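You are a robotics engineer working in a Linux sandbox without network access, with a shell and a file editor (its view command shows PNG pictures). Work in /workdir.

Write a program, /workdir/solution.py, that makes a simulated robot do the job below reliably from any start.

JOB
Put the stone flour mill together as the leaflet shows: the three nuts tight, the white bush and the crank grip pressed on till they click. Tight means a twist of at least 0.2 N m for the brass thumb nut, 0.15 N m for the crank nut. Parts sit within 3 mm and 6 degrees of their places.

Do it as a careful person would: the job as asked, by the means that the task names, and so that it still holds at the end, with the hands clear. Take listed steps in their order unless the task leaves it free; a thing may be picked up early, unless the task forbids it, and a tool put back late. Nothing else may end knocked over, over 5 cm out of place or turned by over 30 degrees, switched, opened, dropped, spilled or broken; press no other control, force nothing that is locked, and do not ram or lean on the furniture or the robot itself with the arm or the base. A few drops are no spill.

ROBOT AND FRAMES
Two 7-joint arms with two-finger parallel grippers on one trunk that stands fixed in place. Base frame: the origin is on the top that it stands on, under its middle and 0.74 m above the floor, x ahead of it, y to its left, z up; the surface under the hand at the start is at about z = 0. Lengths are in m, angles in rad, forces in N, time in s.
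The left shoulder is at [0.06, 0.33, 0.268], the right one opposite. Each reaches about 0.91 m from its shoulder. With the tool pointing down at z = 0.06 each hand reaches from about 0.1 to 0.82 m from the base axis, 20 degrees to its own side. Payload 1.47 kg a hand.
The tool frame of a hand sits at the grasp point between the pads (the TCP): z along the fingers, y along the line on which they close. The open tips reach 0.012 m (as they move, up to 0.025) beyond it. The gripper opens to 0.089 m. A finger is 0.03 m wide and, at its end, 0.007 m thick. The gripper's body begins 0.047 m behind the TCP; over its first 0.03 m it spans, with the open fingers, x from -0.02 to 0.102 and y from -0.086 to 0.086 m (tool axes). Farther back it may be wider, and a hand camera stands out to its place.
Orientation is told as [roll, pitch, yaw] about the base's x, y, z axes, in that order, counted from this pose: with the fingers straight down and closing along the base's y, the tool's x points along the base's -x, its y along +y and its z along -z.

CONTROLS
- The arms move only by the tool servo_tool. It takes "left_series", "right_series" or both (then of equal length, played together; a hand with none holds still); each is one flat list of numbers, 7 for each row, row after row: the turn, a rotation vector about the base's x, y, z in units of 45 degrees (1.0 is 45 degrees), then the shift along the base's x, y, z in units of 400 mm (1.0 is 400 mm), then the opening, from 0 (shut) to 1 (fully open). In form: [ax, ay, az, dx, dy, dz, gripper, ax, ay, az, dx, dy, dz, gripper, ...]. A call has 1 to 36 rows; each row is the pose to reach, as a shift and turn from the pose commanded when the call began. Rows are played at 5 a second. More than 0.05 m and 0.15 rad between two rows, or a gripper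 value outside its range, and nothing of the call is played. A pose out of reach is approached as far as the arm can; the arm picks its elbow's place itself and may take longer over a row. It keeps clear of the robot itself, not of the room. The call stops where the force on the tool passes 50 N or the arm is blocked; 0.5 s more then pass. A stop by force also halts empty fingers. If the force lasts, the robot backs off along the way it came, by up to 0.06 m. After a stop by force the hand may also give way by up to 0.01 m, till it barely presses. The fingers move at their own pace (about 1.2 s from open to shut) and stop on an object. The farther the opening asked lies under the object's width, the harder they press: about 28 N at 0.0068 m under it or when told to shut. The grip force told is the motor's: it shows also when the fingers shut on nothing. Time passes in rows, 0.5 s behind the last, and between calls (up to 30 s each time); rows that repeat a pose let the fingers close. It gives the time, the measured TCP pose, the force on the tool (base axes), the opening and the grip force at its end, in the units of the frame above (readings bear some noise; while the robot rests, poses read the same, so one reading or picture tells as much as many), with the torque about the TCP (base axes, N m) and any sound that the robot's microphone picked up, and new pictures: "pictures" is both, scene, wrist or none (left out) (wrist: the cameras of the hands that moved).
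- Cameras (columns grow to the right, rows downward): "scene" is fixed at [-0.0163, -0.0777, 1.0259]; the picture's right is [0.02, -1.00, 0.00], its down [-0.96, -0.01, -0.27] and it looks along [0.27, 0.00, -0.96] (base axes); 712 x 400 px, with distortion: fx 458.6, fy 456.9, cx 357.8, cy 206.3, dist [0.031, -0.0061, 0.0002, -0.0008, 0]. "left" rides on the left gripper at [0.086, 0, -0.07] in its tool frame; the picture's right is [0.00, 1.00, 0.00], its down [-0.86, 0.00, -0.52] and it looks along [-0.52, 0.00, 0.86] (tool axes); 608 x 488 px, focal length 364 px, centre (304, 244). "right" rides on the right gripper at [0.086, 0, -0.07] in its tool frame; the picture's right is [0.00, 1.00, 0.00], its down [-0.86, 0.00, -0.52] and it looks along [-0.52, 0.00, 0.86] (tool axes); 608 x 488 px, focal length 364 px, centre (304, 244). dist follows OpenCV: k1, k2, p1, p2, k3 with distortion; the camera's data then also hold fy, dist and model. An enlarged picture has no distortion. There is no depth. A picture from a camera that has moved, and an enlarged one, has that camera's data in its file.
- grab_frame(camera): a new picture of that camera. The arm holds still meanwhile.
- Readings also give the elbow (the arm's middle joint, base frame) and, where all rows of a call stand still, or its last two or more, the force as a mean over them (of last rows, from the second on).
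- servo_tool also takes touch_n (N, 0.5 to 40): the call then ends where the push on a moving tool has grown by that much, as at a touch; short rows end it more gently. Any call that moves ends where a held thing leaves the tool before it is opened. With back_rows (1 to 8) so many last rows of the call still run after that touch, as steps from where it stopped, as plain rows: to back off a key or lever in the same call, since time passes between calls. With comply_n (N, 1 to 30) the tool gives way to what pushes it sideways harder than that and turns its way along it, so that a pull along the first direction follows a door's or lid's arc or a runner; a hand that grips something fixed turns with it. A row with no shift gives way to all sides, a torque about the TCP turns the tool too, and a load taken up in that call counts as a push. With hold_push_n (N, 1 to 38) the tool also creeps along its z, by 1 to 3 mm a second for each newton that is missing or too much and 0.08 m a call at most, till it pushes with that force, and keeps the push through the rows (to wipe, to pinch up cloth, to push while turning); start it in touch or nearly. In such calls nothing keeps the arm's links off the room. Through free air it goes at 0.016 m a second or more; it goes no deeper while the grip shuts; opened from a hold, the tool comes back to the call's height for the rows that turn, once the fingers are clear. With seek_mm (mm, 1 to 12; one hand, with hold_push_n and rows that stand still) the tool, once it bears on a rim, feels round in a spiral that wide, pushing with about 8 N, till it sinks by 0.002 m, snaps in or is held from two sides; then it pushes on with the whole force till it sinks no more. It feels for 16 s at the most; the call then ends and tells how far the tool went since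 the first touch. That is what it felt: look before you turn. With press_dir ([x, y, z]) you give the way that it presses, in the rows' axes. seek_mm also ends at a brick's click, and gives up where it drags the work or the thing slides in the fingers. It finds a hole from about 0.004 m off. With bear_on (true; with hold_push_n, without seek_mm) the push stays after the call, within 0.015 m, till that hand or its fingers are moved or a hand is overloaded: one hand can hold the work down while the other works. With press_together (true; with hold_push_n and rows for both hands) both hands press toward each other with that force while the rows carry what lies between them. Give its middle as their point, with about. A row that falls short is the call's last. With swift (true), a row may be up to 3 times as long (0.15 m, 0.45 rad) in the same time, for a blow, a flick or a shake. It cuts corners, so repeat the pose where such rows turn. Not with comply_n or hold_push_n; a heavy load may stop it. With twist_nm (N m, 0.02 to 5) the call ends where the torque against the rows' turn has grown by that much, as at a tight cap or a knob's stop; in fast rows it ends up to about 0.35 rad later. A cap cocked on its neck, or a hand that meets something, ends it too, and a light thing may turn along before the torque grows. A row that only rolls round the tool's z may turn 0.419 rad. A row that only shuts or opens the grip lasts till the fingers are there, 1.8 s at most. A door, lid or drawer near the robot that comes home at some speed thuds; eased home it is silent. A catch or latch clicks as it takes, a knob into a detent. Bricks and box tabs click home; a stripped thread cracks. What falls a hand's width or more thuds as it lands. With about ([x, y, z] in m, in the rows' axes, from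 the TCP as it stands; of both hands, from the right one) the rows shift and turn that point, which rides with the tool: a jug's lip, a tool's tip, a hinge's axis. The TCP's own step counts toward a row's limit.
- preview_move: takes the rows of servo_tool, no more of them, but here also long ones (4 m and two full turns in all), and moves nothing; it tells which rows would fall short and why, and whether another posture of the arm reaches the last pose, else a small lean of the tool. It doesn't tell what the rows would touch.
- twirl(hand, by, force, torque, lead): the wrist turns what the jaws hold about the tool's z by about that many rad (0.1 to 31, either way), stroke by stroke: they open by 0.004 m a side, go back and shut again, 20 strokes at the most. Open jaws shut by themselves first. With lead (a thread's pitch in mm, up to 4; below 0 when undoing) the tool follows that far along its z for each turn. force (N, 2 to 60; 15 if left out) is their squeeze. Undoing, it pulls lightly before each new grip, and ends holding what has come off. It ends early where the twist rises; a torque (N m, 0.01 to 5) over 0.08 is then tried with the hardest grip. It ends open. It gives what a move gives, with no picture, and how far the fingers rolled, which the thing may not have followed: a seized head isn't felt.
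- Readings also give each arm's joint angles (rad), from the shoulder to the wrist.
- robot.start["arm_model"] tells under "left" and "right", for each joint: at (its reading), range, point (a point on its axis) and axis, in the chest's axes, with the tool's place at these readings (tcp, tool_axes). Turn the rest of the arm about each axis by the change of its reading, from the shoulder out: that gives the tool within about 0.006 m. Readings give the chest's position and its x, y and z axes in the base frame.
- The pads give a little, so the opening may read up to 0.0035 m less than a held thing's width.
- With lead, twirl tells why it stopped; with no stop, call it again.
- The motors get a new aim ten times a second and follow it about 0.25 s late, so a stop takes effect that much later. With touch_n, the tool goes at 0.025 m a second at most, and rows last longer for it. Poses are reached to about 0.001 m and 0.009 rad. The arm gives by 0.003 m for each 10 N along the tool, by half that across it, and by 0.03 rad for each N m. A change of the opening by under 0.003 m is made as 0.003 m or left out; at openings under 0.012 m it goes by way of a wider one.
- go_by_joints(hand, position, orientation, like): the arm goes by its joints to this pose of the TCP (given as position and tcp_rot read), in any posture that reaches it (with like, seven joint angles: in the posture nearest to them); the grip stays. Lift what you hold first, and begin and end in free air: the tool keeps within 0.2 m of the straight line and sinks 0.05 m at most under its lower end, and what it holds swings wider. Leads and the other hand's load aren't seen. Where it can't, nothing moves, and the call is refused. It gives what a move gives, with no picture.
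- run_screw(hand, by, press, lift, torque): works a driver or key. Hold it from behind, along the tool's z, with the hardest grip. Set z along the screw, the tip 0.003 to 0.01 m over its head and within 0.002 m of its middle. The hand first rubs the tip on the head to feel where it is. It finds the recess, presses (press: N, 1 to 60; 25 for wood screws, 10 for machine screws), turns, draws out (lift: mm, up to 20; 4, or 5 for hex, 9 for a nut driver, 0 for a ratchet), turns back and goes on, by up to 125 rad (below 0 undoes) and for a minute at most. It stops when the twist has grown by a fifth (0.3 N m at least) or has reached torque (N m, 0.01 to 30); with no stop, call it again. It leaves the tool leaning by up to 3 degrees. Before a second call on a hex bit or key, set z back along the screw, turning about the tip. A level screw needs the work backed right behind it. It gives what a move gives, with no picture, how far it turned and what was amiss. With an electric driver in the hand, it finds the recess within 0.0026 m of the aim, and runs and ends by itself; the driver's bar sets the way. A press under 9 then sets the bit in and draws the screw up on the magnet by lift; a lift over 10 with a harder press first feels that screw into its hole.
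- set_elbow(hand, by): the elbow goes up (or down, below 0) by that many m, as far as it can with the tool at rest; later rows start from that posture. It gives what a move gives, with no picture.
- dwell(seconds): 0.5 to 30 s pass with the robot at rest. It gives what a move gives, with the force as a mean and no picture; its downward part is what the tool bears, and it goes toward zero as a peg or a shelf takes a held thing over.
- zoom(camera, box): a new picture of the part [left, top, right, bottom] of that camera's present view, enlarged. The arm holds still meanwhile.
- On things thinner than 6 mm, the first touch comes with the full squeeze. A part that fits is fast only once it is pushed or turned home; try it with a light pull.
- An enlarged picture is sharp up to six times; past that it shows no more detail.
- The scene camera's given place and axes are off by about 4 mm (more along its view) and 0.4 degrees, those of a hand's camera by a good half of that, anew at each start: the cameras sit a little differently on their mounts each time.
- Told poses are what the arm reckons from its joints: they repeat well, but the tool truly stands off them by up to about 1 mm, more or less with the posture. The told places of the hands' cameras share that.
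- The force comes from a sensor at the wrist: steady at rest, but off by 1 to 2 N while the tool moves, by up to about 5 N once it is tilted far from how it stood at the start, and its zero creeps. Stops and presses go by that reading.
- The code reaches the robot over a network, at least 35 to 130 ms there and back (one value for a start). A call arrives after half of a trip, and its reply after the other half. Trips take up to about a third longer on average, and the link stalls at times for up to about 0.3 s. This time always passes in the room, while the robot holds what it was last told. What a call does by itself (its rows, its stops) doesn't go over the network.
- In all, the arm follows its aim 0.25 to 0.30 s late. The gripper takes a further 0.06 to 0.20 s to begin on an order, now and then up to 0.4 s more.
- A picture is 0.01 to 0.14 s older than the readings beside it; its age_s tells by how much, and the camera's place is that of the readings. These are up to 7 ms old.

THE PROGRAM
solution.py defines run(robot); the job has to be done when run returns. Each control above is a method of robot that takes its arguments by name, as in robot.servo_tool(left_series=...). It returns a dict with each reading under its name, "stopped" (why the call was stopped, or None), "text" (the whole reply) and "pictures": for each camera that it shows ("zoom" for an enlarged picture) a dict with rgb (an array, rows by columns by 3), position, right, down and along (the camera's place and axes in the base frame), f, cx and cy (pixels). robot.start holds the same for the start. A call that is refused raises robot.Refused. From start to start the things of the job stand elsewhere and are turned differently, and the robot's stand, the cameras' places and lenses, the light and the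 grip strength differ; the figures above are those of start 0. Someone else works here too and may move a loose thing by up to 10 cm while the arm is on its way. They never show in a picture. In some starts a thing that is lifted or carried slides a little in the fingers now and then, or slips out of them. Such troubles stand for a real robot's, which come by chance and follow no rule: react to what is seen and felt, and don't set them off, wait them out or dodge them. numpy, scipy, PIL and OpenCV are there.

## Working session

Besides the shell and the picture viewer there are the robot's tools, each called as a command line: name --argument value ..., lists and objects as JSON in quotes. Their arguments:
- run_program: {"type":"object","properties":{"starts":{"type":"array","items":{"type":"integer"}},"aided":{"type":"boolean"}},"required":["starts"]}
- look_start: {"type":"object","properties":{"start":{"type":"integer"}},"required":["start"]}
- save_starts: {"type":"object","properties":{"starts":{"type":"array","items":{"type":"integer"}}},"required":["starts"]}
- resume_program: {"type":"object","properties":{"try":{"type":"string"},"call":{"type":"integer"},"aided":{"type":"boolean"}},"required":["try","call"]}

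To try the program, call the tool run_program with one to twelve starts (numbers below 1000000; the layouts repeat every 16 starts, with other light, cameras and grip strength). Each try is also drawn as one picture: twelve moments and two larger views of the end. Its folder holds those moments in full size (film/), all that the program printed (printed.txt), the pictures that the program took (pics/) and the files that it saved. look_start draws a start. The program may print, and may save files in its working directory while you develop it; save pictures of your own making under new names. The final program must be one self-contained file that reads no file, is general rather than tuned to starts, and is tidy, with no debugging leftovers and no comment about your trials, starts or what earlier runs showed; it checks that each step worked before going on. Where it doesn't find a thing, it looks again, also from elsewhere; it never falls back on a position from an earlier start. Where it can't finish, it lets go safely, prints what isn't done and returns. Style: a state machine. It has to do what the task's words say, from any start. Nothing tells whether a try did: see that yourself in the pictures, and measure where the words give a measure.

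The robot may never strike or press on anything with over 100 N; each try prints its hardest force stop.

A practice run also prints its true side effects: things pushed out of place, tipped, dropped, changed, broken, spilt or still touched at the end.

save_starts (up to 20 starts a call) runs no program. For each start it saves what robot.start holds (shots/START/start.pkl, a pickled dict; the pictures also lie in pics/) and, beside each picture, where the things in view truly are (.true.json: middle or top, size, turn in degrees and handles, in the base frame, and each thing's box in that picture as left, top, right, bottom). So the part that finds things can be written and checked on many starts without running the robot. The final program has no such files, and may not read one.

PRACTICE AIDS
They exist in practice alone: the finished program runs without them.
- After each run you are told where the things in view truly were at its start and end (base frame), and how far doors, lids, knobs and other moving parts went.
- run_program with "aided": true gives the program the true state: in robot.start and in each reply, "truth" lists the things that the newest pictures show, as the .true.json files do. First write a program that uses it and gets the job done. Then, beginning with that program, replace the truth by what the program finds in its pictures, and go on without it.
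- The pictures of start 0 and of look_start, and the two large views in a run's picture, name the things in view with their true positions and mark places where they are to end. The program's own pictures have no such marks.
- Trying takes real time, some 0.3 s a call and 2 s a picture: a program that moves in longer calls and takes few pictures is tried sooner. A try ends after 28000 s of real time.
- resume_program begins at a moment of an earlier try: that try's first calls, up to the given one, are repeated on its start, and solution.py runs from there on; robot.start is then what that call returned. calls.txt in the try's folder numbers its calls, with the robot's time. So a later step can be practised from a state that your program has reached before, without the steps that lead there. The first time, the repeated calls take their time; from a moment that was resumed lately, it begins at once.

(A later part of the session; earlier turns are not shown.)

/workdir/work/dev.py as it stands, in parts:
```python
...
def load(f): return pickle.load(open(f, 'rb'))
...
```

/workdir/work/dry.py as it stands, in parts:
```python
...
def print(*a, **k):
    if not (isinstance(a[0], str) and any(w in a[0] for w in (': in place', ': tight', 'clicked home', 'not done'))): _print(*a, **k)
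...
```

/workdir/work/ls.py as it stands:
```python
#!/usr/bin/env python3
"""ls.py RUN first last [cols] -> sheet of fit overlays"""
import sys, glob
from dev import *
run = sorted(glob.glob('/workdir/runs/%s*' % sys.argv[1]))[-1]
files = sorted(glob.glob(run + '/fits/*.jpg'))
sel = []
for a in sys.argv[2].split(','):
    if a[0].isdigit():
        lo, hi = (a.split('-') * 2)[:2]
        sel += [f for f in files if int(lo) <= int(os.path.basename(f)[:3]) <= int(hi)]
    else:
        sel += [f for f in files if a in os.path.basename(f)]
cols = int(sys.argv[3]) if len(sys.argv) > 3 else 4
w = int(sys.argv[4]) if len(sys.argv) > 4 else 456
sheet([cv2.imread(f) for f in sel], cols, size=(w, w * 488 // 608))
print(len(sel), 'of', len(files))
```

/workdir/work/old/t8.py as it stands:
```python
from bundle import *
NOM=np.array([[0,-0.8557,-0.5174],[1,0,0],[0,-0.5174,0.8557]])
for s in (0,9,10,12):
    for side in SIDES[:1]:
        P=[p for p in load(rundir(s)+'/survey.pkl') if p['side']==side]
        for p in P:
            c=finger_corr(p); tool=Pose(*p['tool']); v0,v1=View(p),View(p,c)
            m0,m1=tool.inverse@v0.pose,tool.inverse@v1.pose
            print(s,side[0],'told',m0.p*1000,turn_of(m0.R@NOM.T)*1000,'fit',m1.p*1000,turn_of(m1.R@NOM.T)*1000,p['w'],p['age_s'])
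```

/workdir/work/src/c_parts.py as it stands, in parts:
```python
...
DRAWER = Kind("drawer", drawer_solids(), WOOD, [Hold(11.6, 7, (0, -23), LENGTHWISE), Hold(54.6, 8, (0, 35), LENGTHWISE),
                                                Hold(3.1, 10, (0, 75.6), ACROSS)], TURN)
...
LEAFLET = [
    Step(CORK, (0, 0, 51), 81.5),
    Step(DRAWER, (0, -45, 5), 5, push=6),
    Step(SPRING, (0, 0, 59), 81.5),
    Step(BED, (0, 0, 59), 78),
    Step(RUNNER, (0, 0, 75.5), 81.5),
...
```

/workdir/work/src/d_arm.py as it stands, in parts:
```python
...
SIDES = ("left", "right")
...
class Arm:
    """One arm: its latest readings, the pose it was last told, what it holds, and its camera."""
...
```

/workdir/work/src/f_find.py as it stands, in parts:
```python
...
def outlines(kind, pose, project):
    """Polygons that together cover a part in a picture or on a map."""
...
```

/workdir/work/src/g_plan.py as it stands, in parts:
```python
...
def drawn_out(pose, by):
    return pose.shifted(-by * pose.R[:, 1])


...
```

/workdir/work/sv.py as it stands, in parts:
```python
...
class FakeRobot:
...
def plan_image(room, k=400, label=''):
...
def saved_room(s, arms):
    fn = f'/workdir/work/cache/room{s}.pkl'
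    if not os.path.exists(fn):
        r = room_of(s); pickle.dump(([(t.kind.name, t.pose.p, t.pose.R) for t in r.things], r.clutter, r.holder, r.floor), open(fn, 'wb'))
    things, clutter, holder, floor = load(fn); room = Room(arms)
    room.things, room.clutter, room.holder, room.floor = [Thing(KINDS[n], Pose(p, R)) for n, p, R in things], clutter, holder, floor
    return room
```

```bash
cd /workdir/runs; ls; grep -v "^    thing" 028_start32/printed.txt | cut -c1-230 | head -120
```

```text
002_start15
003_start15
004_start15
005_start0
006_start12
006_start14
007_start11
008_start11
009_start0
009_start11
009_start3
009_start6
010_start0
010_start1
010_start2
010_start3
010_start4
010_start5
010_start6
010_start7
011_start10
011_start11
011_start12
011_start13
011_start14
011_start15
011_start8
011_start9
012_start14
013_start0
014_start0
015_start0
016_start0
017_start0
018_start0
019_start0
020_start0
021_start0
022_start0
023_start0
024_start0
025_start0
026_start16
026_start17
026_start18
026_start19
026_start20
026_start21
026_start22
026_start23
027_start24
027_start25
027_start26
027_start27
027_start28
027_start29
027_start30
027_start31
028_start32
028_start33
028_start34
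028_start35
028_start36
028_start37
028_start38
028_start39
028_start40
028_start41
028_start42
028_start43
SURVEY  [call 0 t 0 real 0]
    cpu 19.9
[call 35 t 54] 
CHOOSE  [call 35 t 54 real 132]
  errand cork pad right from [132.4   38.84   4.  ] to SEAT ease 0.33 w 47.2 lean 0.00 q7 -1.5 -1.5
LOCATE  [call 35 t 54 real 132]
    fit 001 cork pad     d [ 6.96 -7.94 -0.  ] turn [-0. -0.  0.] share 0.08 n 462
SEARCH  [call 39 t 78 real 155]
cork pad: the cork pad is not where it was
SURVEY  [call 39 t 78 real 155]
[call 74 t 129] 
CHOOSE  [call 74 t 129 real 229]
  errand cork pad left from [132.18 -27.04   4.  ] to [152. -24.   0.] ease 1.16 w 47.2 lean 0.40 q7 0.4 0.4
LOCATE  [call 74 t 129 real 230]
    fit 002 cork pad     d [-0.35  0.02  0.  ] turn [-0.  0.  0.] share 0.78 n 421
GRASP  [call 77 t 134 real 236]
    fit 003 cork pad     d [ 0.02 -0.49  0.  ] turn [ 0.  0. -0.] share 0.84 n 380
    fit 004 cork pad     d [ 0.18  0.01 -0.27] turn [-0.  -0.2 -0. ] share 0.89 n 381
    width 47.2 F [ 0.  -0.4  0.1] grip 26.7 off [ 0.05 -0.02  1.36]
SET_DOWN  [call 81 t 139 real 246]
    fit 005 cork pad     d [ 0.11  0.   -0.15] turn [ 0.1  0.1 -0. ] share 0.88 n 382
    fit 006 cork pad     d [-0.12  0.01  0.  ] turn [ 0.  0. -0.] share 0.78 n 423
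[call 86 t 146] 
CHOOSE  [call 86 t 146 real 260]
  errand cork pad left from [151.88 -23.99   4.  ] to SEAT ease 1.15 w 47.2 lean 0.00 q7 1.3 1.0
LOCATE  [call 86 t 146 real 260]
    fit 007 cork pad     d [-0.36  0.47 -0.  ] turn [-0. -0. -0.] share 0.77 n 461
GRASP  [call 88 t 148 real 263]
    fit 008 cork pad     d [0.04 0.03 0.  ] turn [-0. -0.  0.] share 0.87 n 444
    fit 009 cork pad     d [ 0.35 -0.   -0.51] turn [-0.1 -0.7 -0. ] share 0.91 n 449
    width 48.0 F [ 0.2 -0.1 -0.1] grip 26.5 off [-0.24 -0.07  0.19]
ALIGN  [call 92 t 153 real 272]
    fit 010 cork pad     d [ 0.3  -0.01 -0.53] turn [-0.   0.3  0. ] share 0.86 n 442
    fit 011 base         d [ 0.6 -0.2 -0. ] turn [-0.   0.   0.2] share 0.92 n 583
INSERT  [call 97 t 157 real 280]
    at [-0.11 -0.28 50.4 ] seat [ 0.  0. 51.] F [-2.3  2.8  7.8]
CHECK  [call 98 t 164 real 293]
    fit 012 cork pad     d [-0.33 -0.4   0.  ] turn [-0.  0.  0.] share 0.73 n 399
cork pad: in place
[call 100 t 167] 
CHOOSE  [call 100 t 167 real 297]
  errand drawer right from [ 186.67 -285.73   16.3 ] to [ 228.38 -258.57    0.  ] ease 0.53 w 3.1 lean 0.40 q7 -0.3 0.2
LOCATE  [call 100 t 167 real 297]
    fit 013 drawer       d [-0.91 -0.71 -0.  ] turn [-0. -0.  0.] share 0.44 n 585
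    fit 014 drawer       d [ 11.88 -11.89   0.  ] turn [-0.   0.   0.3] share 0.27 n 548
GRASP  [call 107 t 178 real 312]
    fit 015 drawer       d [ 0.18 -0.67 -0.  ] turn [-0.   0.  -0.1] share 0.52 n 406
    fit 016 drawer       d [-0.24 -0.18  0.33] turn [ 0.1 -0.   0.1] share 0.53 n 408
    width 4.0 F [-0.5  0.1 -0.6] grip 25.8 off [-0.44  0.36  0.34]
SET_DOWN  [call 111 t 184 real 321]
    fit 017 drawer       d [-0.03 -0.09  0.11] turn [0.1 0.  0.2] share 0.53 n 414
    fit 018 drawer       d [ 0.53 -0.04 -0.  ] turn [ 0.   0.  -0.5] share 0.33 n 631
[call 116 t 192] 
CHOOSE  [call 116 t 192 real 335]
  errand pillar right from [ 320.64 -135.83   26.5 ] to [184. -56.   0.] ease 1.22 w 18.0 lean 0.00 q7 -0.7 -0.7
LOCATE  [call 116 t 192 real 336]
    fit 019 pillar       d [0.02 0.31 0.  ] turn [ 0.  0. -0.] share 0.76 n 343
GRASP  [call 118 t 194 real 340]
    fit 020 pillar       d [ 0.05  0.19 -0.  ] turn [-0.  0.  0.] share 0.82 n 328
    fit 021 pillar       d [ 0.2  -0.   -0.27] turn [ 0.1 -0.3  0. ] share 0.83 n 329
    width 18.0 F [-0.4  0.2 -0.3] grip 27.8 off [ 0.33 -0.03 -0.  ]
SET_DOWN  [call 122 t 200 real 350]
    fit 022 pillar       d [ 0.07  0.   -0.09] turn [ 0.  -0.2 -0. ] share 0.85 n 329
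    fit 023 pillar       d [-0.08 -0.09  0.  ] turn [0. 0. 0.] share 0.80 n 343
[call 129 t 209] 
CHOOSE  [call 129 t 209 real 366]
  errand pillar right from [316.78 -77.27  26.5 ] to [184.   8.   0.] ease 1.17 w 18.0 lean 0.00 q7 -0.8 0.2
LOCATE  [call 129 t 209 real 367]
    fit 024 pillar       d [ 0.06  0.41 -0.  ] turn [ 0. -0.  0.] share 0.83 n 343
GRASP  [call 131 t 211 real 369]
    fit 025 pillar       d [ 0.1   0.32 -0.  ] turn [-0. -0. -0.] share 0.82 n 328
    fit 026 pillar       d [ 0.2   0.02 -0.31] turn [-0.1 -0.3 -0. ] share 0.87 n 328
    width 18.0 F [-0.2  0.3  0. ] grip 27.7 off [ 0.47 -0.06  0.2 ]
SET_DOWN  [call 135 t 217 real 376]
    fit 027 pillar       d [ 0.09  0.02 -0.07] turn [ 0.  -0.1 -0. ] share 0.81 n 328
    fit 028 pillar       d [0.11 0.22 0.  ] turn [ 0. -0.  0.] share 0.72 n 342
[call 142 t 226] 
CHOOSE  [call 142 t 226 real 392]
  errand drawer left from [ 216.53 -280.04   16.3 ] to SEAT ease 0.51 w 11.6 lean 0.00 q7 2.3 -0.5
LOCATE  [call 142 t 226 real 392]
    fit 029 drawer       d [ 0.95 -0.12 -0.  ] turn [ 0.  -0.  -0.4] share 0.71 n 259
    fit 030 drawer       d [11.78 -8.93 -0.  ] turn [ 0.  -0.  -8.2] share 0.13 n 433
GRASP  [call 150 t 243 real 412]
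    fit 031 drawer       d [-1.42 -0.64  0.  ] turn [-0.   0.  -1.7] share 0.53 n 116
    fit 032 drawer       d [ 0.66  0.56 -0.46] turn [ 0.  -0.1 -1. ] share 0.76 n 121
    width 12.4 F [ 0.3  0.3 -0.2] grip 0.7 off [-1.19 -0.34  0.79]
ALIGN  [call 154 t 250 real 421]
    !! call 155 servo_tool {'stopped in row 1 (left hand)': 'the held thing left the tool; the commanded pose is now the measured one'}
drawer: could not bring it over the mill and measure both: the left hand did not get there
RECOVER  [call 155 t 250 real 422]
SEARCH  [call 156 t 251 real 423]
drawer: the drawer is not where it was
SURVEY  [call 156 t 251 real 423]
    cpu 11.9
[call 192 t 308] 
CHOOSE  [call 192 t 308 real 522]
  errand drawer left from [ 218.02 -280.28   16.3 ] to SEAT ease 0.54 w 11.6 lean 0.00 q7 2.3 -0.5
LOCATE  [call 192 t 308 real 522]
    fit 033 drawer       d [0.11 0.62 0.  ] turn [ 0. -0.  0.] share 0.73 n 279
    fit 034 drawer       d [-11.9    7.65  -0.  ] turn [ 0.  -0.   8.2] share 0.14 n 434
GRASP  [call 199 t 333 real 541]
    fit 035 drawer       d [ 0.05 -0.04  0.  ] turn [ 0.  -0.   0.2] share 0.79 n 113
    fit 036 drawer       d [ 0.11  0.01 -0.15] turn [-0.1  0.1 -0. ] share 0.84 n 113
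    width 12.0 F [ 0.2 -0.1  0. ] grip 27.9 off [-0.06 -0.12  0.29]
ALIGN  [call 203 t 339 real 549]
    !! call 205 go_by_joints {'stopped (left hand)': 'the held thing left the tool; the commanded pose is now the measured one'}
drawer: could not bring it over the mill and measure both: the left hand did not get there
RECOVER  [call 205 t 341 real 552]
SEARCH  [call 206 t 342 real 553]
drawer: the drawer is not where it was
SURVEY  [call 206 t 342 real 553]
    cpu 12.3
[call 241 t 397] 
CHOOSE  [call 241 t 397 real 647]
  errand drawer left from [ 224.06 -269.8    16.3 ] to SEAT ease 0.76 w 11.6 lean 0.00 q7 2.3 -0.5
LOCATE  [call 241 t 397 real 647]
    fit 037 drawer       d [ 0.69  0.16 -0.  ] turn [ 0.  -0.   0.1] share 0.74 n 268
    fit 038 drawer       d [ -7.87 -12.01   0.  ] turn [ 0.  -0.   4.4] share 0.24 n 298
GRASP  [call 248 t 422 real 677]
    fit 039 drawer       d [-0.24 -0.47  0.  ] turn [ 0.  -0.   0.3] share 0.69 n 125
```

```bash
cd /workdir/runs; ls 028_start32 028_start32/fits | head -80; for s in 33 34 36; do echo == $s; grep -v "^    thing" 028_start$s/printed.txt | cut -c1-200 | grep -n -i -A6 "errand drawer" | head -40; done
```

```text
028_start32:
calls.txt
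film
film.png
fits
pics
printed.txt
solution.py
states

028_start32/fits:
001_cork_pad.jpg
002_cork_pad.jpg
003_cork_pad.jpg
004_cork_pad.jpg
005_cork_pad.jpg
006_cork_pad.jpg
007_cork_pad.jpg
008_cork_pad.jpg
009_cork_pad.jpg
010_cork_pad.jpg
011_base.jpg
012_cork_pad.jpg
013_drawer.jpg
014_drawer.jpg
015_drawer.jpg
016_drawer.jpg
017_drawer.jpg
018_drawer.jpg
019_pillar.jpg
020_pillar.jpg
021_pillar.jpg
022_pillar.jpg
023_pillar.jpg
024_pillar.jpg
025_pillar.jpg
026_pillar.jpg
027_pillar.jpg
028_pillar.jpg
029_drawer.jpg
030_drawer.jpg
031_drawer.jpg
032_drawer.jpg
033_drawer.jpg
034_drawer.jpg
035_drawer.jpg
036_drawer.jpg
037_drawer.jpg
038_drawer.jpg
039_drawer.jpg
040_drawer.jpg
041_drawer.jpg
042_base.jpg
== 33
34:  errand drawer right from [121.4  -11.77  16.3 ] to SEAT ease 0.78 w 11.6 lean 0.00 q7 1.3 -2.2
35-LOCATE  [call 66 t 121 real 217]
36-    fit 012 drawer       d [0.01 0.36 0.  ] turn [0.  0.  0.1] share 0.88 n 289
37-    fit 013 drawer       d [ -1.43 -11.99  -0.  ] turn [-0.  -0.  -7.9] share 0.12 n 428
38-GRASP  [call 69 t 125 real 222]
39-    fit 014 drawer       d [0.07 0.21 0.  ] turn [ 0.   0.  -0.4] share 0.72 n 115
40-    fit 015 drawer       d [ 0.04 -0.02 -0.15] turn [ 0.  -0.2  0. ] share 0.83 n 115
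--
59:  errand drawer right from [ 311.59 -312.82   16.3 ] to [ 333.43 -299.62    0.  ] ease 1.20 w 11.6 lean 0.00 q7 0.1 -0.4
60-LOCATE  [call 119 t 208 real 382]
61-    fit 021 drawer       d [0.11 0.45 0.  ] turn [-0.   0.   0.4] share 0.78 n 292
62-    fit 022 drawer       d [-11.53  -1.03  -0.  ] turn [ 0.  -0.  -3.9] share 0.19 n 299
63-GRASP  [call 123 t 213 real 391]
64-    fit 023 drawer       d [ 0.19  0.6  -0.  ] turn [ 0.  -0.  -1.2] share 0.70 n 115
65-    fit 024 drawer       d [-0.03  0.14 -0.26] turn [ 0.  -0.3 -0.5] share 0.70 n 113
--
72:  errand drawer left from [ 312.15 -311.86   16.3 ] to SEAT ease 0.75 w 11.6 lean 0.00 q7 -1.5 1.0
73-LOCATE  [call 132 t 227 real 411]
74-    fit 027 drawer       d [0.   0.46 0.  ] turn [-0. -0.  0.] share 0.56 n 473
75-    fit 028 drawer       d [-10.51  -7.41   0.  ] turn [0.  0.  0.2] share 0.17 n 658
76-GRASP  [call 139 t 241 real 428]
77-    fit 029 drawer       d [ 0.08 -0.62  0.  ] turn [-0.  -0.  -0.3] share 0.52 n 439
78-    fit 030 drawer       d [ 0.37  0.04 -0.23] turn [-0.  -0.9 -0.2] share 0.55 n 439
--
96:  errand drawer left from [457.52 551.29  16.3 ] to SEAT ease 0.71 w 11.6 lean 0.00 q7 -2.0 -2.1
97-LOCATE  [call 190 t 329 real 583]
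98-    fit 035 drawer       d [-0.2  -0.33  0.  ] turn [ 0.  -0.   0.2] share 0.74 n 284
99-    fit 036 drawer       d [ 2.41 11.14  0.  ] turn [-0.   0.  -7.8] share 0.11 n 318
100-GRASP  [call 196 t 341 real 602]
101-    fit 037 drawer       d [-0.23 -0.42 -0.  ] turn [-0.   0.   0.6] share 0.76 n 122
102-    fit 038 drawer       d [-0.18  0.02 -0.03] turn [-0.1 -0.3 -0. ] share 0.79 n 119
--
114:  errand drawer left from [456.14 502.76  16.3 ] to SEAT ease 0.51 w 11.6 lean 0.00 q7 -1.9 -2.1
115-LOCATE  [call 237 t 403 real 691]
116-    fit 039 drawer       d [-0.9  -0.69  0.  ] turn [ 0. -0. -0.] share 0.80 n 281
117-    fit 040 drawer       d [-0.56 11.92  0.  ] turn [ 0.  -0.  -3.7] share 0.19 n 296
118-GRASP  [call 243 t 419 real 709]
119-    fit 041 drawer       d [-0.47  0.38  0.  ] turn [-0.   0.   0.5] share 0.74 n 116
120-    fit 042 drawer       d [ 0.05  0.   -0.26] turn [-0.  -0.3 -0. ] share 0.79 n 117
== 34
22:  errand drawer right from [326.78 -62.46  16.3 ] to SEAT ease 1.16 w 11.6 lean 0.00 q7 0.8 -0.3
23-LOCATE  [call 48 t 92 real 171]
24-    fit 007 drawer       d [-0.49  1.23  0.  ] turn [ 0. -0.  0.] share 0.65 n 479
25-    fit 008 drawer       d [11.57  0.28 -0.  ] turn [ 0.  -0.  -0.1] share 0.23 n 539
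26-GRASP  [call 53 t 96 real 178]
27-    fit 009 drawer       d [ 0.01 -1.49  0.  ] turn [-0.   0.  -0.3] share 0.59 n 444
28-    fit 010 drawer       d [-0.13  0.13  0.37] turn [ 0.  -0.5  0.2] share 0.59 n 444
== 36
22:  errand drawer right from [ 209.52 -173.79   16.3 ] to [ 207.25 -152.      0.  ] ease 1.18 w 3.1 lean 0.00 q7 -1.0 -0.9
23-LOCATE  [call 51 t 95 real 197]
24-    fit 007 drawer       d [-2.42 -1.28 -0.  ] turn [-0.  -0.   0.2] share 0.38 n 601
25-    fit 008 drawer       d [ 6.57 -2.13 -0.  ] turn [ 0.  -0.  -0.1] share 0.22 n 489
26-GRASP  [call 56 t 100 real 206]
27-    fit 009 drawer       d [ 0.16 -1.27  0.  ] turn [-0.  0.  0.] share 0.56 n 542
28-    fit 010 drawer       d [ 0.25  0.04 -0.26] turn [-0.1  0.   0. ] share 0.60 n 539
--
47:  errand drawer left from [ 231.75 -150.29   16.3 ] to SEAT ease 0.99 w 11.6 lean 0.00 q7 1.3 0.9
48-LOCATE  [call 80 t 134 real 268]
49-    fit 018 drawer       d [ 0.8  -1.06 -0.  ] turn [-0.  0. -0.] share 0.61 n 485
50-    fit 019 drawer       d [10.8  -1.83 -0.  ] turn [ 0.  -0.  -0.1] share 0.36 n 515
51-GRASP  [call 88 t 151 real 288]
52-    fit 020 drawer       d [ 0.29 -0.34  0.  ] turn [-0.   0.   0.2] share 0.57 n 455
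53-    fit 021 drawer       d [ 0.41 -0.07 -0.35] turn [-0.  -0.9  0.1] share 0.61 n 453
```

```bash
cd /workdir/work; python3 ls.py 028_start34 7,9-14 3 608; cp m.png m1.png; python3 ls.py 028_start32 13,15,18,29,31,35 3 608
```

```text
7 of 20
6 of 42
```

View /workdir/work/m1.png

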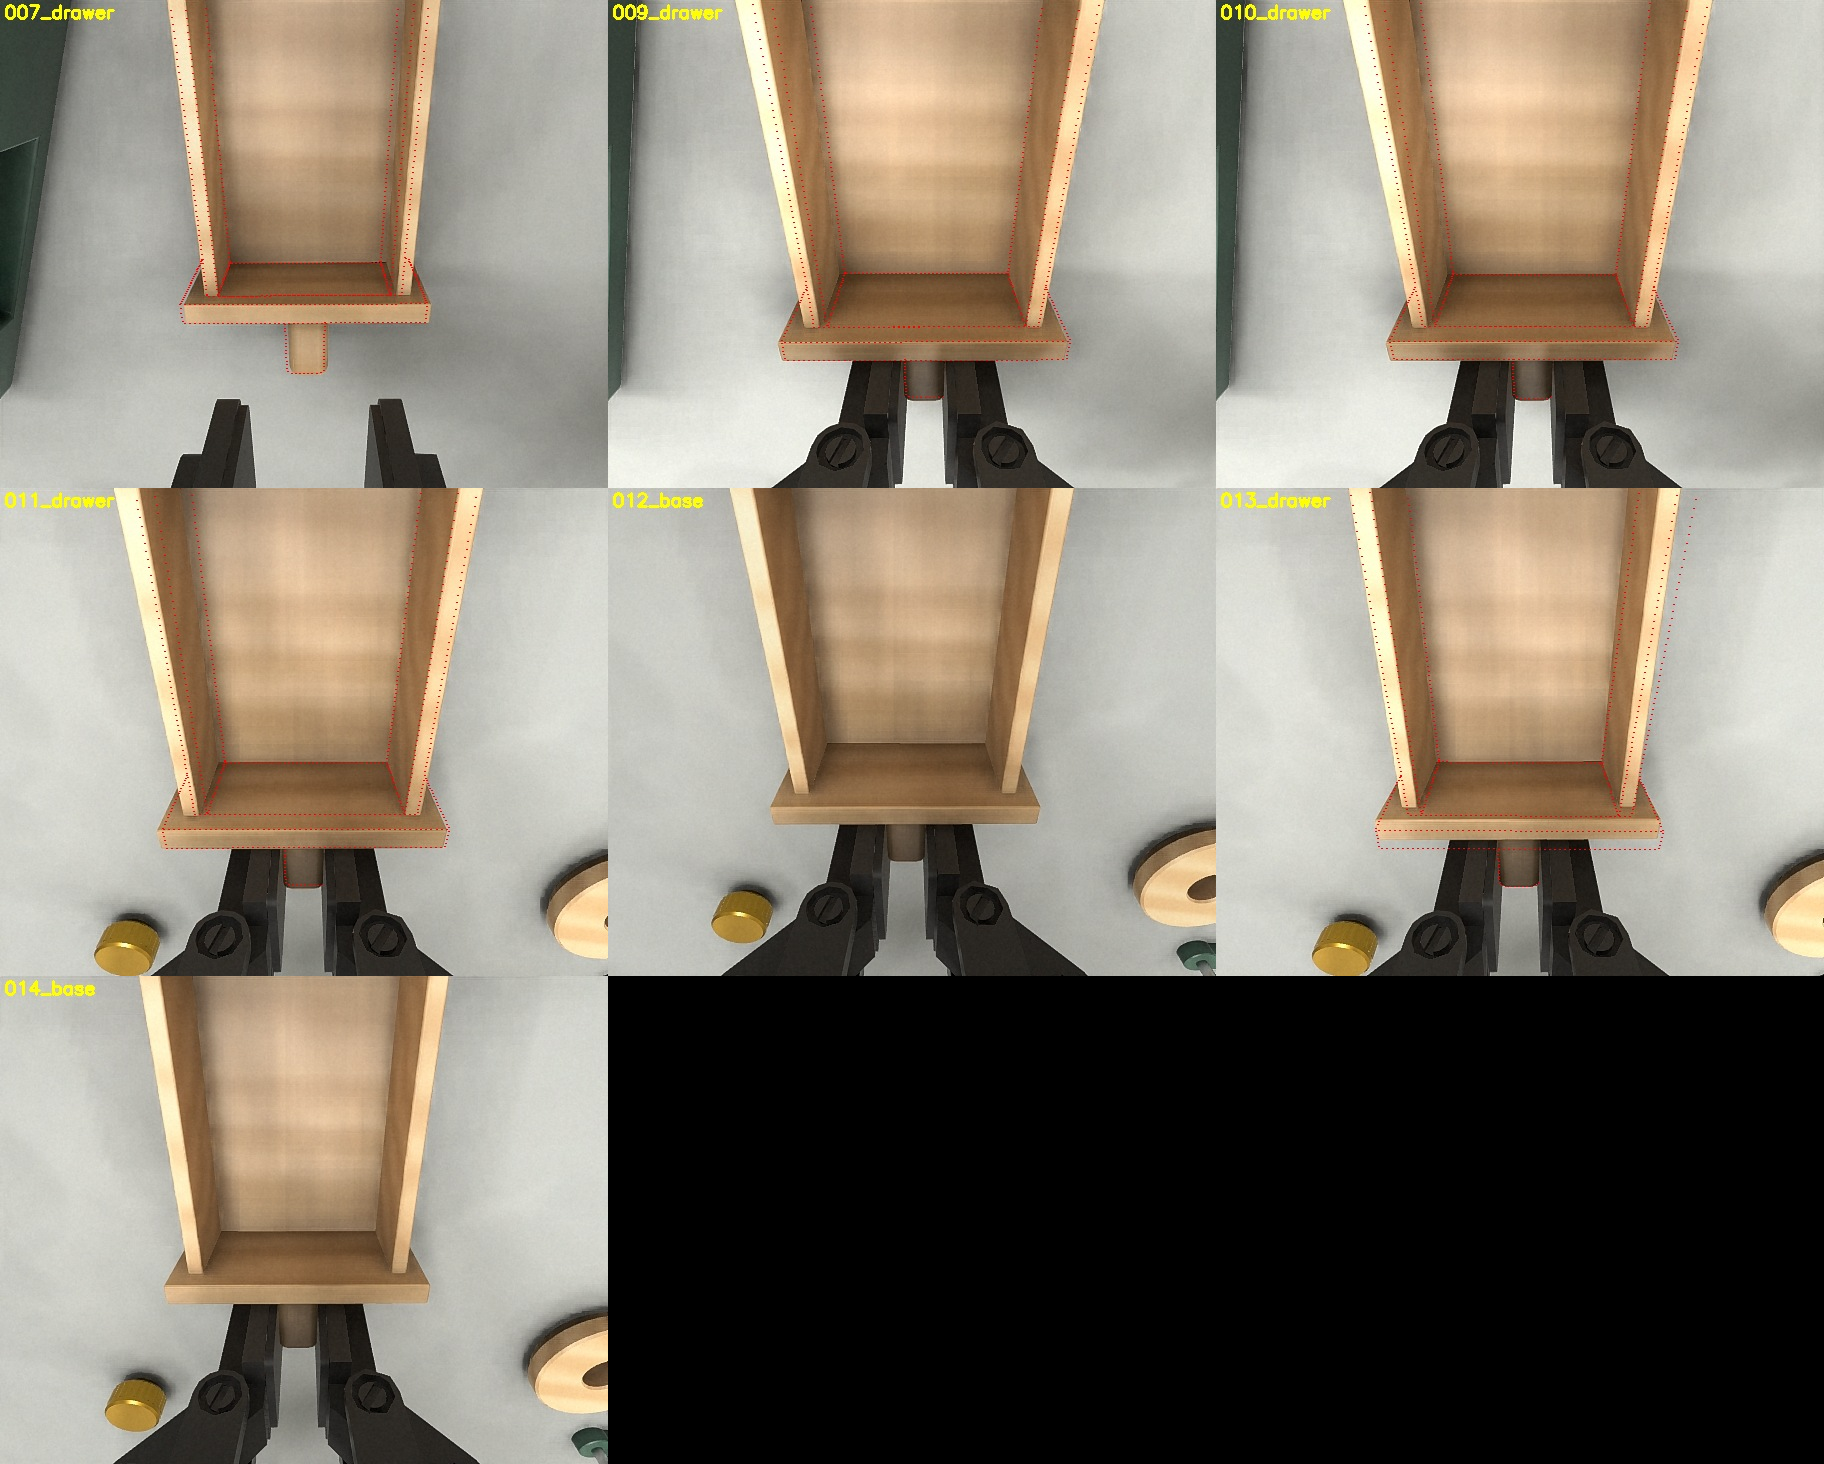

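View /workdir/work/m.png

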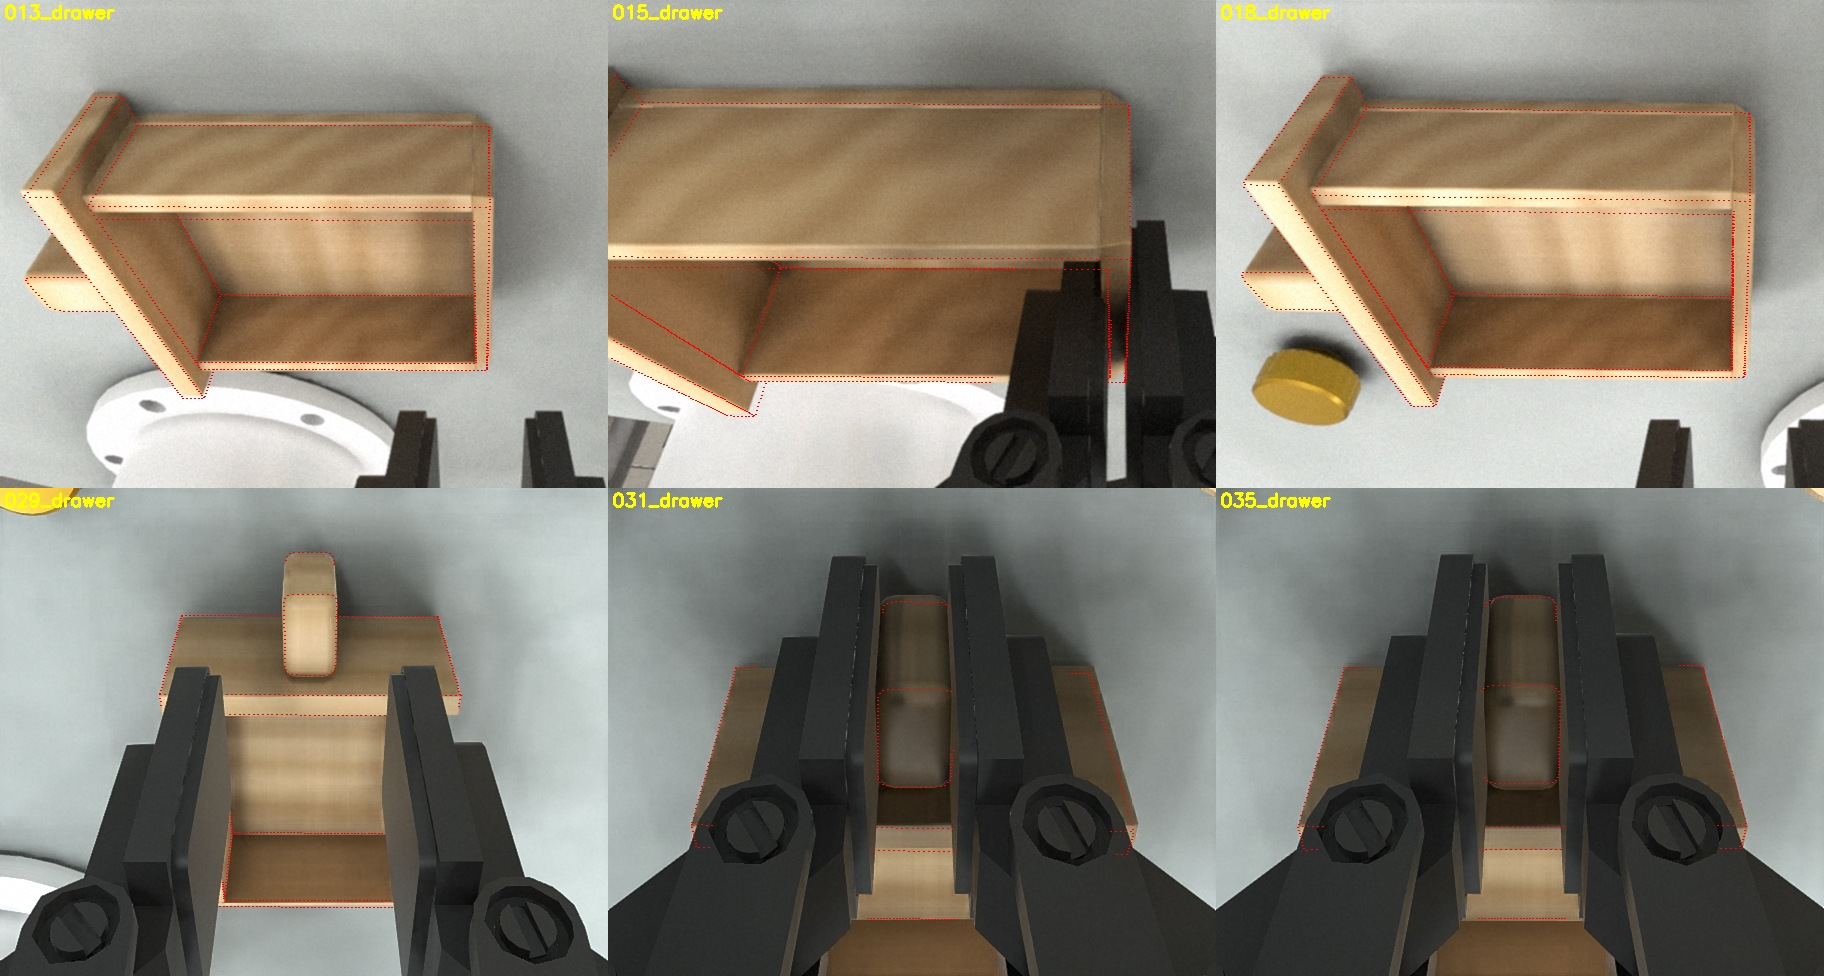

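```bash
cd /workdir/runs; head -c 1500 028_start38/calls.txt; echo; grep -v "^    thing" 028_start38/printed.txt | cut -c1-260 | sed -n 1,50p; python3 - <<'E'
import json,glob
f=glob.glob('/workdir/shots/0/pics/*scene*.true.json')[0]
d=json.load(open(f))
print(d.keys())
for t in d['things']:
    if any(k in t['name'] for k in ('drawer','base','holder','stand','leaf')): print(t)
print([t['name'] for t in d['things']])
E
```

```text
1 3.0 s go_by_joints
2 5.6 s go_by_joints
3 5.7 s grab_frame
4 8.4 s go_by_joints
5 8.5 s grab_frame
6 12.5 s go_by_joints
7 12.6 s grab_frame
8 14.3 s go_by_joints
9 14.4 s grab_frame
10 17.0 s go_by_joints
11 17.1 s grab_frame
12 18.9 s go_by_joints
13 19.0 s grab_frame
14 21.9 s go_by_joints
15 21.9 s grab_frame
16 25.7 s go_by_joints
17 25.9 s grab_frame
18 28.7 s go_by_joints
19 31.0 s go_by_joints
20 31.1 s grab_frame
21 34.8 s go_by_joints
22 34.9 s grab_frame
23 37.8 s go_by_joints
24 37.9 s grab_frame
25 40.3 s go_by_joints
26 40.4 s grab_frame
27 43.8 s go_by_joints
28 43.9 s grab_frame
29 45.5 s go_by_joints
30 45.6 s grab_frame
31 49.6 s go_by_joints
32 49.6 s grab_frame
33 52.4 s go_by_joints
34 52.5 s grab_frame
35 74.6 s servo_tool
36 76.8 s go_by_joints
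37 76.9 s zoom
38 81.8 s servo_tool
39 83.2 s servo_tool
40 83.3 s zoom
41 85.0 s servo_tool
42 86.1 s dwell
43 88.3 s servo_tool
44 91.1 s go_by_joints
45 92.9 s servo_tool
46 93.0 s grab_frame
47 95.8 s go_by_joints
48 95.9 s grab_frame
49 100.0 s go_by_joints
50 100.0 s grab_frame
51 101.9 s go_by_joints
52 102.0 s grab_frame
53 104.5 s go_by_joints
54 104.6 s grab_frame
55 106.3 s go_by_joints
56 106.4 s grab_frame
57 109.3 s go_by_joints
58 109.3 s grab_frame
59 113.0 s go_by_joints
60 113.1 s grab_frame
61 115.5 s go_by_joints
62 117.8 s go_by_joints
63 117.8 s grab_frame
64 121.5 s go_by_joints
65 121.6 s grab_frame
66 124.4 s go_by_joints
67 124.5 s grab_frame
68 127.0 s go_by_joints
69 127.1 s grab_fra
SURVEY  [call 0 t 0 real 0]
    cpu 19.0
[call 34 t 52] 
CHOOSE  [call 34 t 52 real 136]
    cpu 2.4
  errand base right from [ 580.74 -130.92   59.65] to [535.74 -52.97  -0.  ] ease 1.17 w 7.8 lean 0.00 q7 0.2 0.4
LOCATE  [call 34 t 52 real 147]
    fit 001 base         d [ 0.08 -0.27 -0.  ] turn [-0.   0.   0.1] share 0.94 n 674
GRASP  [call 37 t 77 real 166]
    fit 002 base         d [-0.22  0.08 -0.  ] turn [-0.   0.  -0.1] share 0.86 n 523
    fit 003 base         d [-0.07 -0.03  0.31] turn [ 0. -0. -0.] share 0.85 n 525
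    !! call 41 servo_tool {'stopped in row 3 (right hand)': 'the held thing left the tool; the commanded pose is now the measured one'}
cork pad: could not pick it up: it did not come along
RECOVER  [call 41 t 85 real 179]
SEARCH  [call 43 t 88 real 183]
cork pad: the base is not where it was
SURVEY  [call 43 t 88 real 183]
    cpu 2.4
[call 77 t 139] 
CHOOSE  [call 77 t 139 real 255]
  errand base right from [ 575.8  -135.18   59.65] to [535.74 -52.97  -0.  ] ease 1.17 w 7.8 lean 0.00 q7 0.2 0.4
LOCATE  [call 77 t 139 real 255]
    fit 004 base         d [0.64 0.42 0.  ] turn [-0.  -0.   0.1] share 0.93 n 675
GRASP  [call 83 t 151 real 269]
    fit 005 base         d [-0.48 -0.09 -0.  ] turn [-0.   0.   0.1] share 0.88 n 535
    fit 006 base         d [-0.02  0.    0.06] turn [-0. -0.  0.] share 0.89 n 536
    !! call 87 servo_tool {'stopped in row 3 (right hand)': 'the held thing left the tool; the commanded pose is now the measured one'}
cork pad: could not pick it up: it did not come along
RECOVER  [call 87 t 159 real 280]
SEARCH  [call 89 t 163 real 284]
cork pad: the base is not where it was
SURVEY  [call 89 t 163 real 284]
    cpu 2.5
[call 123 t 213] 
CHOOSE  [call 123 t 213 real 365]
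  errand base right from [ 571.58 -138.69   59.65] to [535.74 -52.97  -0.  ] ease 1.17 w 7.8 lean 0.00 q7 0.3 0.4
LOCATE  [call 123 t 213 real 365]
    fit 007 base         d [ 0.7  -0.42 -0.  ] turn [-0.   0.  -0.3] share 0.94 n 673
GRASP  [call 129 t 227 real 380]
    fit 008 base         d [-0.36  0.1  -0.  ] turn [-0.   0.  -0.1] share 0.84 n 529
    fit 009 base         d [-0.05  0.01  0.27] turn [ 0.  -0.1  0. ] share 0.85 n 528
    !! call 133 servo_tool {'stopped in row 3 (right hand)': 'the held thing left the tool; the commanded pose is now the measured one'}
cork pad: could not pick it up: it did not come along
RECOVER  [call 133 t 235 real 390]
SEARCH  [call 135 t 238 real 394]
cork pad: the base is not where it was
SURVEY  [call 135 t 238 real 394]
    cpu 2.6
[call 169 t 288] 
CHOOSE  [call 169 t 288 real 467]
dict_keys(['time_s', 'things'])
{'name': 'mill base', 'centre': [0.313, 0.021, 0.06], 'size': [0.144, 0.09, 0.119], 'yaw': 7.0, 'tilt': 0, 'foot_top_z': [0.0, 0.119], 'box': [296, 145, 340, 218]}
{'name': 'flour drawer', 'centre': [0.187, -0.286, 0.017], 'size': [0.068, 0.106, 0.033], 'yaw': -141.0, 'tilt': 0, 'foot_top_z': [0.0, 0.033], 'box': [431, 217, 480, 262]}
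['mill base', 'flour drawer', 'cork pad', 'bed stone', 'stone spring', 'runner stone', 'stone casing', 'mill pillar', 'mill pillar', 'mill bridge', 'grain hopper', 'hopper lid', 'drive shaft', 'mill crank', 'crank washer', 'brass thumb nut']
```

```bash
cd /workdir/work; cat dev.py why.py t8.py; python3 - <<'E'
from sv import *
ims=[]
for s in (3,5,6,11):
    rb=FakeRobot(s); room=saved_room(s,[Arm(rb,side) for side in SIDES])
    im=plan_image(room,k=700,label=str(s))
    k=700
    def px(p): p = np.asarray(p); return np.round(np.stack([(0.85 - p[..., 1]) * k, (0.85 - p[..., 0]) * k], -1)).astype(np.int32)
    seat=room.seat(LEAFLET[1])
    for o in outlines(DRAWER, drawn_out(seat,0.08), px): cv2.polylines(im,[o],True,(255,0,255),1)
    ims.append(im[150:630,200:990])
cv2.imwrite('m.png',np.vstack([np.hstack(ims[:2]),np.hstack(ims[2:])]))
E
```

```text
import glob, pickle, json, os, time
_src = os.path.join(os.path.dirname(os.path.abspath(__file__)), 'src')
for _f in sorted(glob.glob(_src + '/*.py')):
    exec(compile(open(_f).read(), _f, 'exec'))
np.set_printoptions(precision=3, suppress=True, linewidth=170)
def load(f): return pickle.load(open(f, 'rb'))
def start(s): return load(f'/workdir/shots/{s}/start.pkl')
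def tool_of(r, side): return Pose(r[side + '_position'], Rotation.from_euler('xyz', r[side + '_tcp_rot']).as_matrix() @ np.diag([-1., 1, -1]))
def draw(view, solids, pose, bodies=(), im=None, colour=(0, 0, 255), step=0.7e-3, up=1, gamma=1.0):
    if im is None:
        im = view.rgb[:, :, ::-1].copy()
        if gamma != 1: im = (255 * (im / 255.) ** gamma).astype(np.uint8)
        im = cv2.resize(im, None, fx=up, fy=up, interpolation=cv2.INTER_CUBIC)
    for u, v in (contour(solids, pose, view, step, bodies)[1] + 0.5) * up - 0.5:
        im[int(round(v)), int(round(u))] = colour
        if up > 1: im[int(round(v)), int(round(u)) - 1] = colour
    return im
def sheet(ims, cols, fn='/workdir/work/m.png', size=None):
    size = size or ims[0].shape[1::-1]
    ims = [cv2.resize(i, size, interpolation=cv2.INTER_AREA) for i in ims]
    ims += [np.zeros_like(ims[0])] * (-len(ims) % cols)
    cv2.imwrite(fn, np.vstack([np.hstack(ims[i:i + cols]) for i in range(0, len(ims), cols)]))
def pic_view(path):
    j = json.load(open(path + '.json')); j['rgb'] = cv2.imread(path + '.png')[:, :, ::-1]
    return told_view(j)
def told_view(j):
    R = np.array([j['right'], j['down'], j['along']], float).T
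    u, _, vt = np.linalg.svd(R)
    return View(j, Pose(j['position'], u @ vt))
from fake import *
def why(space, tool, points, rise=0.06):
    arm = space.arm; out = {}
    for tag, t in (('', tool), ('^', tool.raised(rise))):
        j, reach = arm.posture(t); w = t((0, 0, -WRIST))
        out['q5' + tag] = (2.75 - abs(j[4])) / 0.6; out['q7' + tag] = (2.75 - abs(j[6])) / 0.6; out['q6' + tag] = (j[5] - 0.05 - 0.3 * min(abs(j[4]), 1)) / 0.15; out['q4' + tag] = (3.15 - j[3]) / 0.1; out['reach' + tag] = (reach - 0.008) / 0.04
        for a in space.room.arms: out['wrist' + a.side[0] + tag] = (apart(w, a.shoulder) - 0.185) / 0.04
    links = arm.frames(arm.posture(tool)[0])[1]
    out['table'] = (tool(points[points[:, 2] < -0.03])[:, 2].min() - 3 * MM) / 0.012
    for tag, pts, cols, r in (('hand', tool(points), space.for_hand, 0), ('links', links, space.for_links, LINK_RADIUS)):
        beside, above = gaps(pts, cols)
        gap = np.hypot(np.maximum(beside, 0), np.maximum(above, 0)) + np.minimum(np.maximum(beside, above), 0) - r
        i, k = np.unravel_index(gap.argmin(), gap.shape)
        out['%s(pt %s col %s top %.2f)' % (tag, (tool.inverse(pts[i]) / MM).round() if tag == 'hand' else pts[i].round(2), cols[k][:2].round(2), cols[k][7])] = (gap.min() - 3 * MM) / 0.012
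    return ' '.join('%s=%.2f' % kv for kv in sorted(out.items(), key=lambda kv: kv[1])[:2])
from fake import *
for s in range(16):
    rb = Kin(s); arms = [Arm(rb, side) for side in SIDES]; room = saved_room(s, arms); site = room.base.pose
    trial = Room(arms); trial.clutter, trial.things = room.fixed, [Thing(BASE, site)]
    planner = Planner(trial); spaces, eases = planner.spaces(()), []
    for step in LEAFLET:
        thing = Thing(step.kind, trial.seat(step, BASE)); hold = step.kind.holds[0]
        if step.kind in (DRAWER, BRIDGE):
            eases.append(np.round([planner.placing(space, Errand(thing, arm, hold, grasp, Pose(), 1, 0), thing.pose, step) for arm, space in spaces.items() for _, grasp, _, _ in grasps(thing, False)], 1))
        elif step.kind is NUT: eases.append(round(planner.over(thing.pose(hold.spot), hold, ())[0], 2))
        elif step.kind is CRANK: eases.append(np.round([planner.clamp(goal, CRANK.height)[0] for goal in spins(thing.pose, SIXTH)], 1))
    print(s, site.p[:2], round(math.degrees(site.yaw)), *eases)
```

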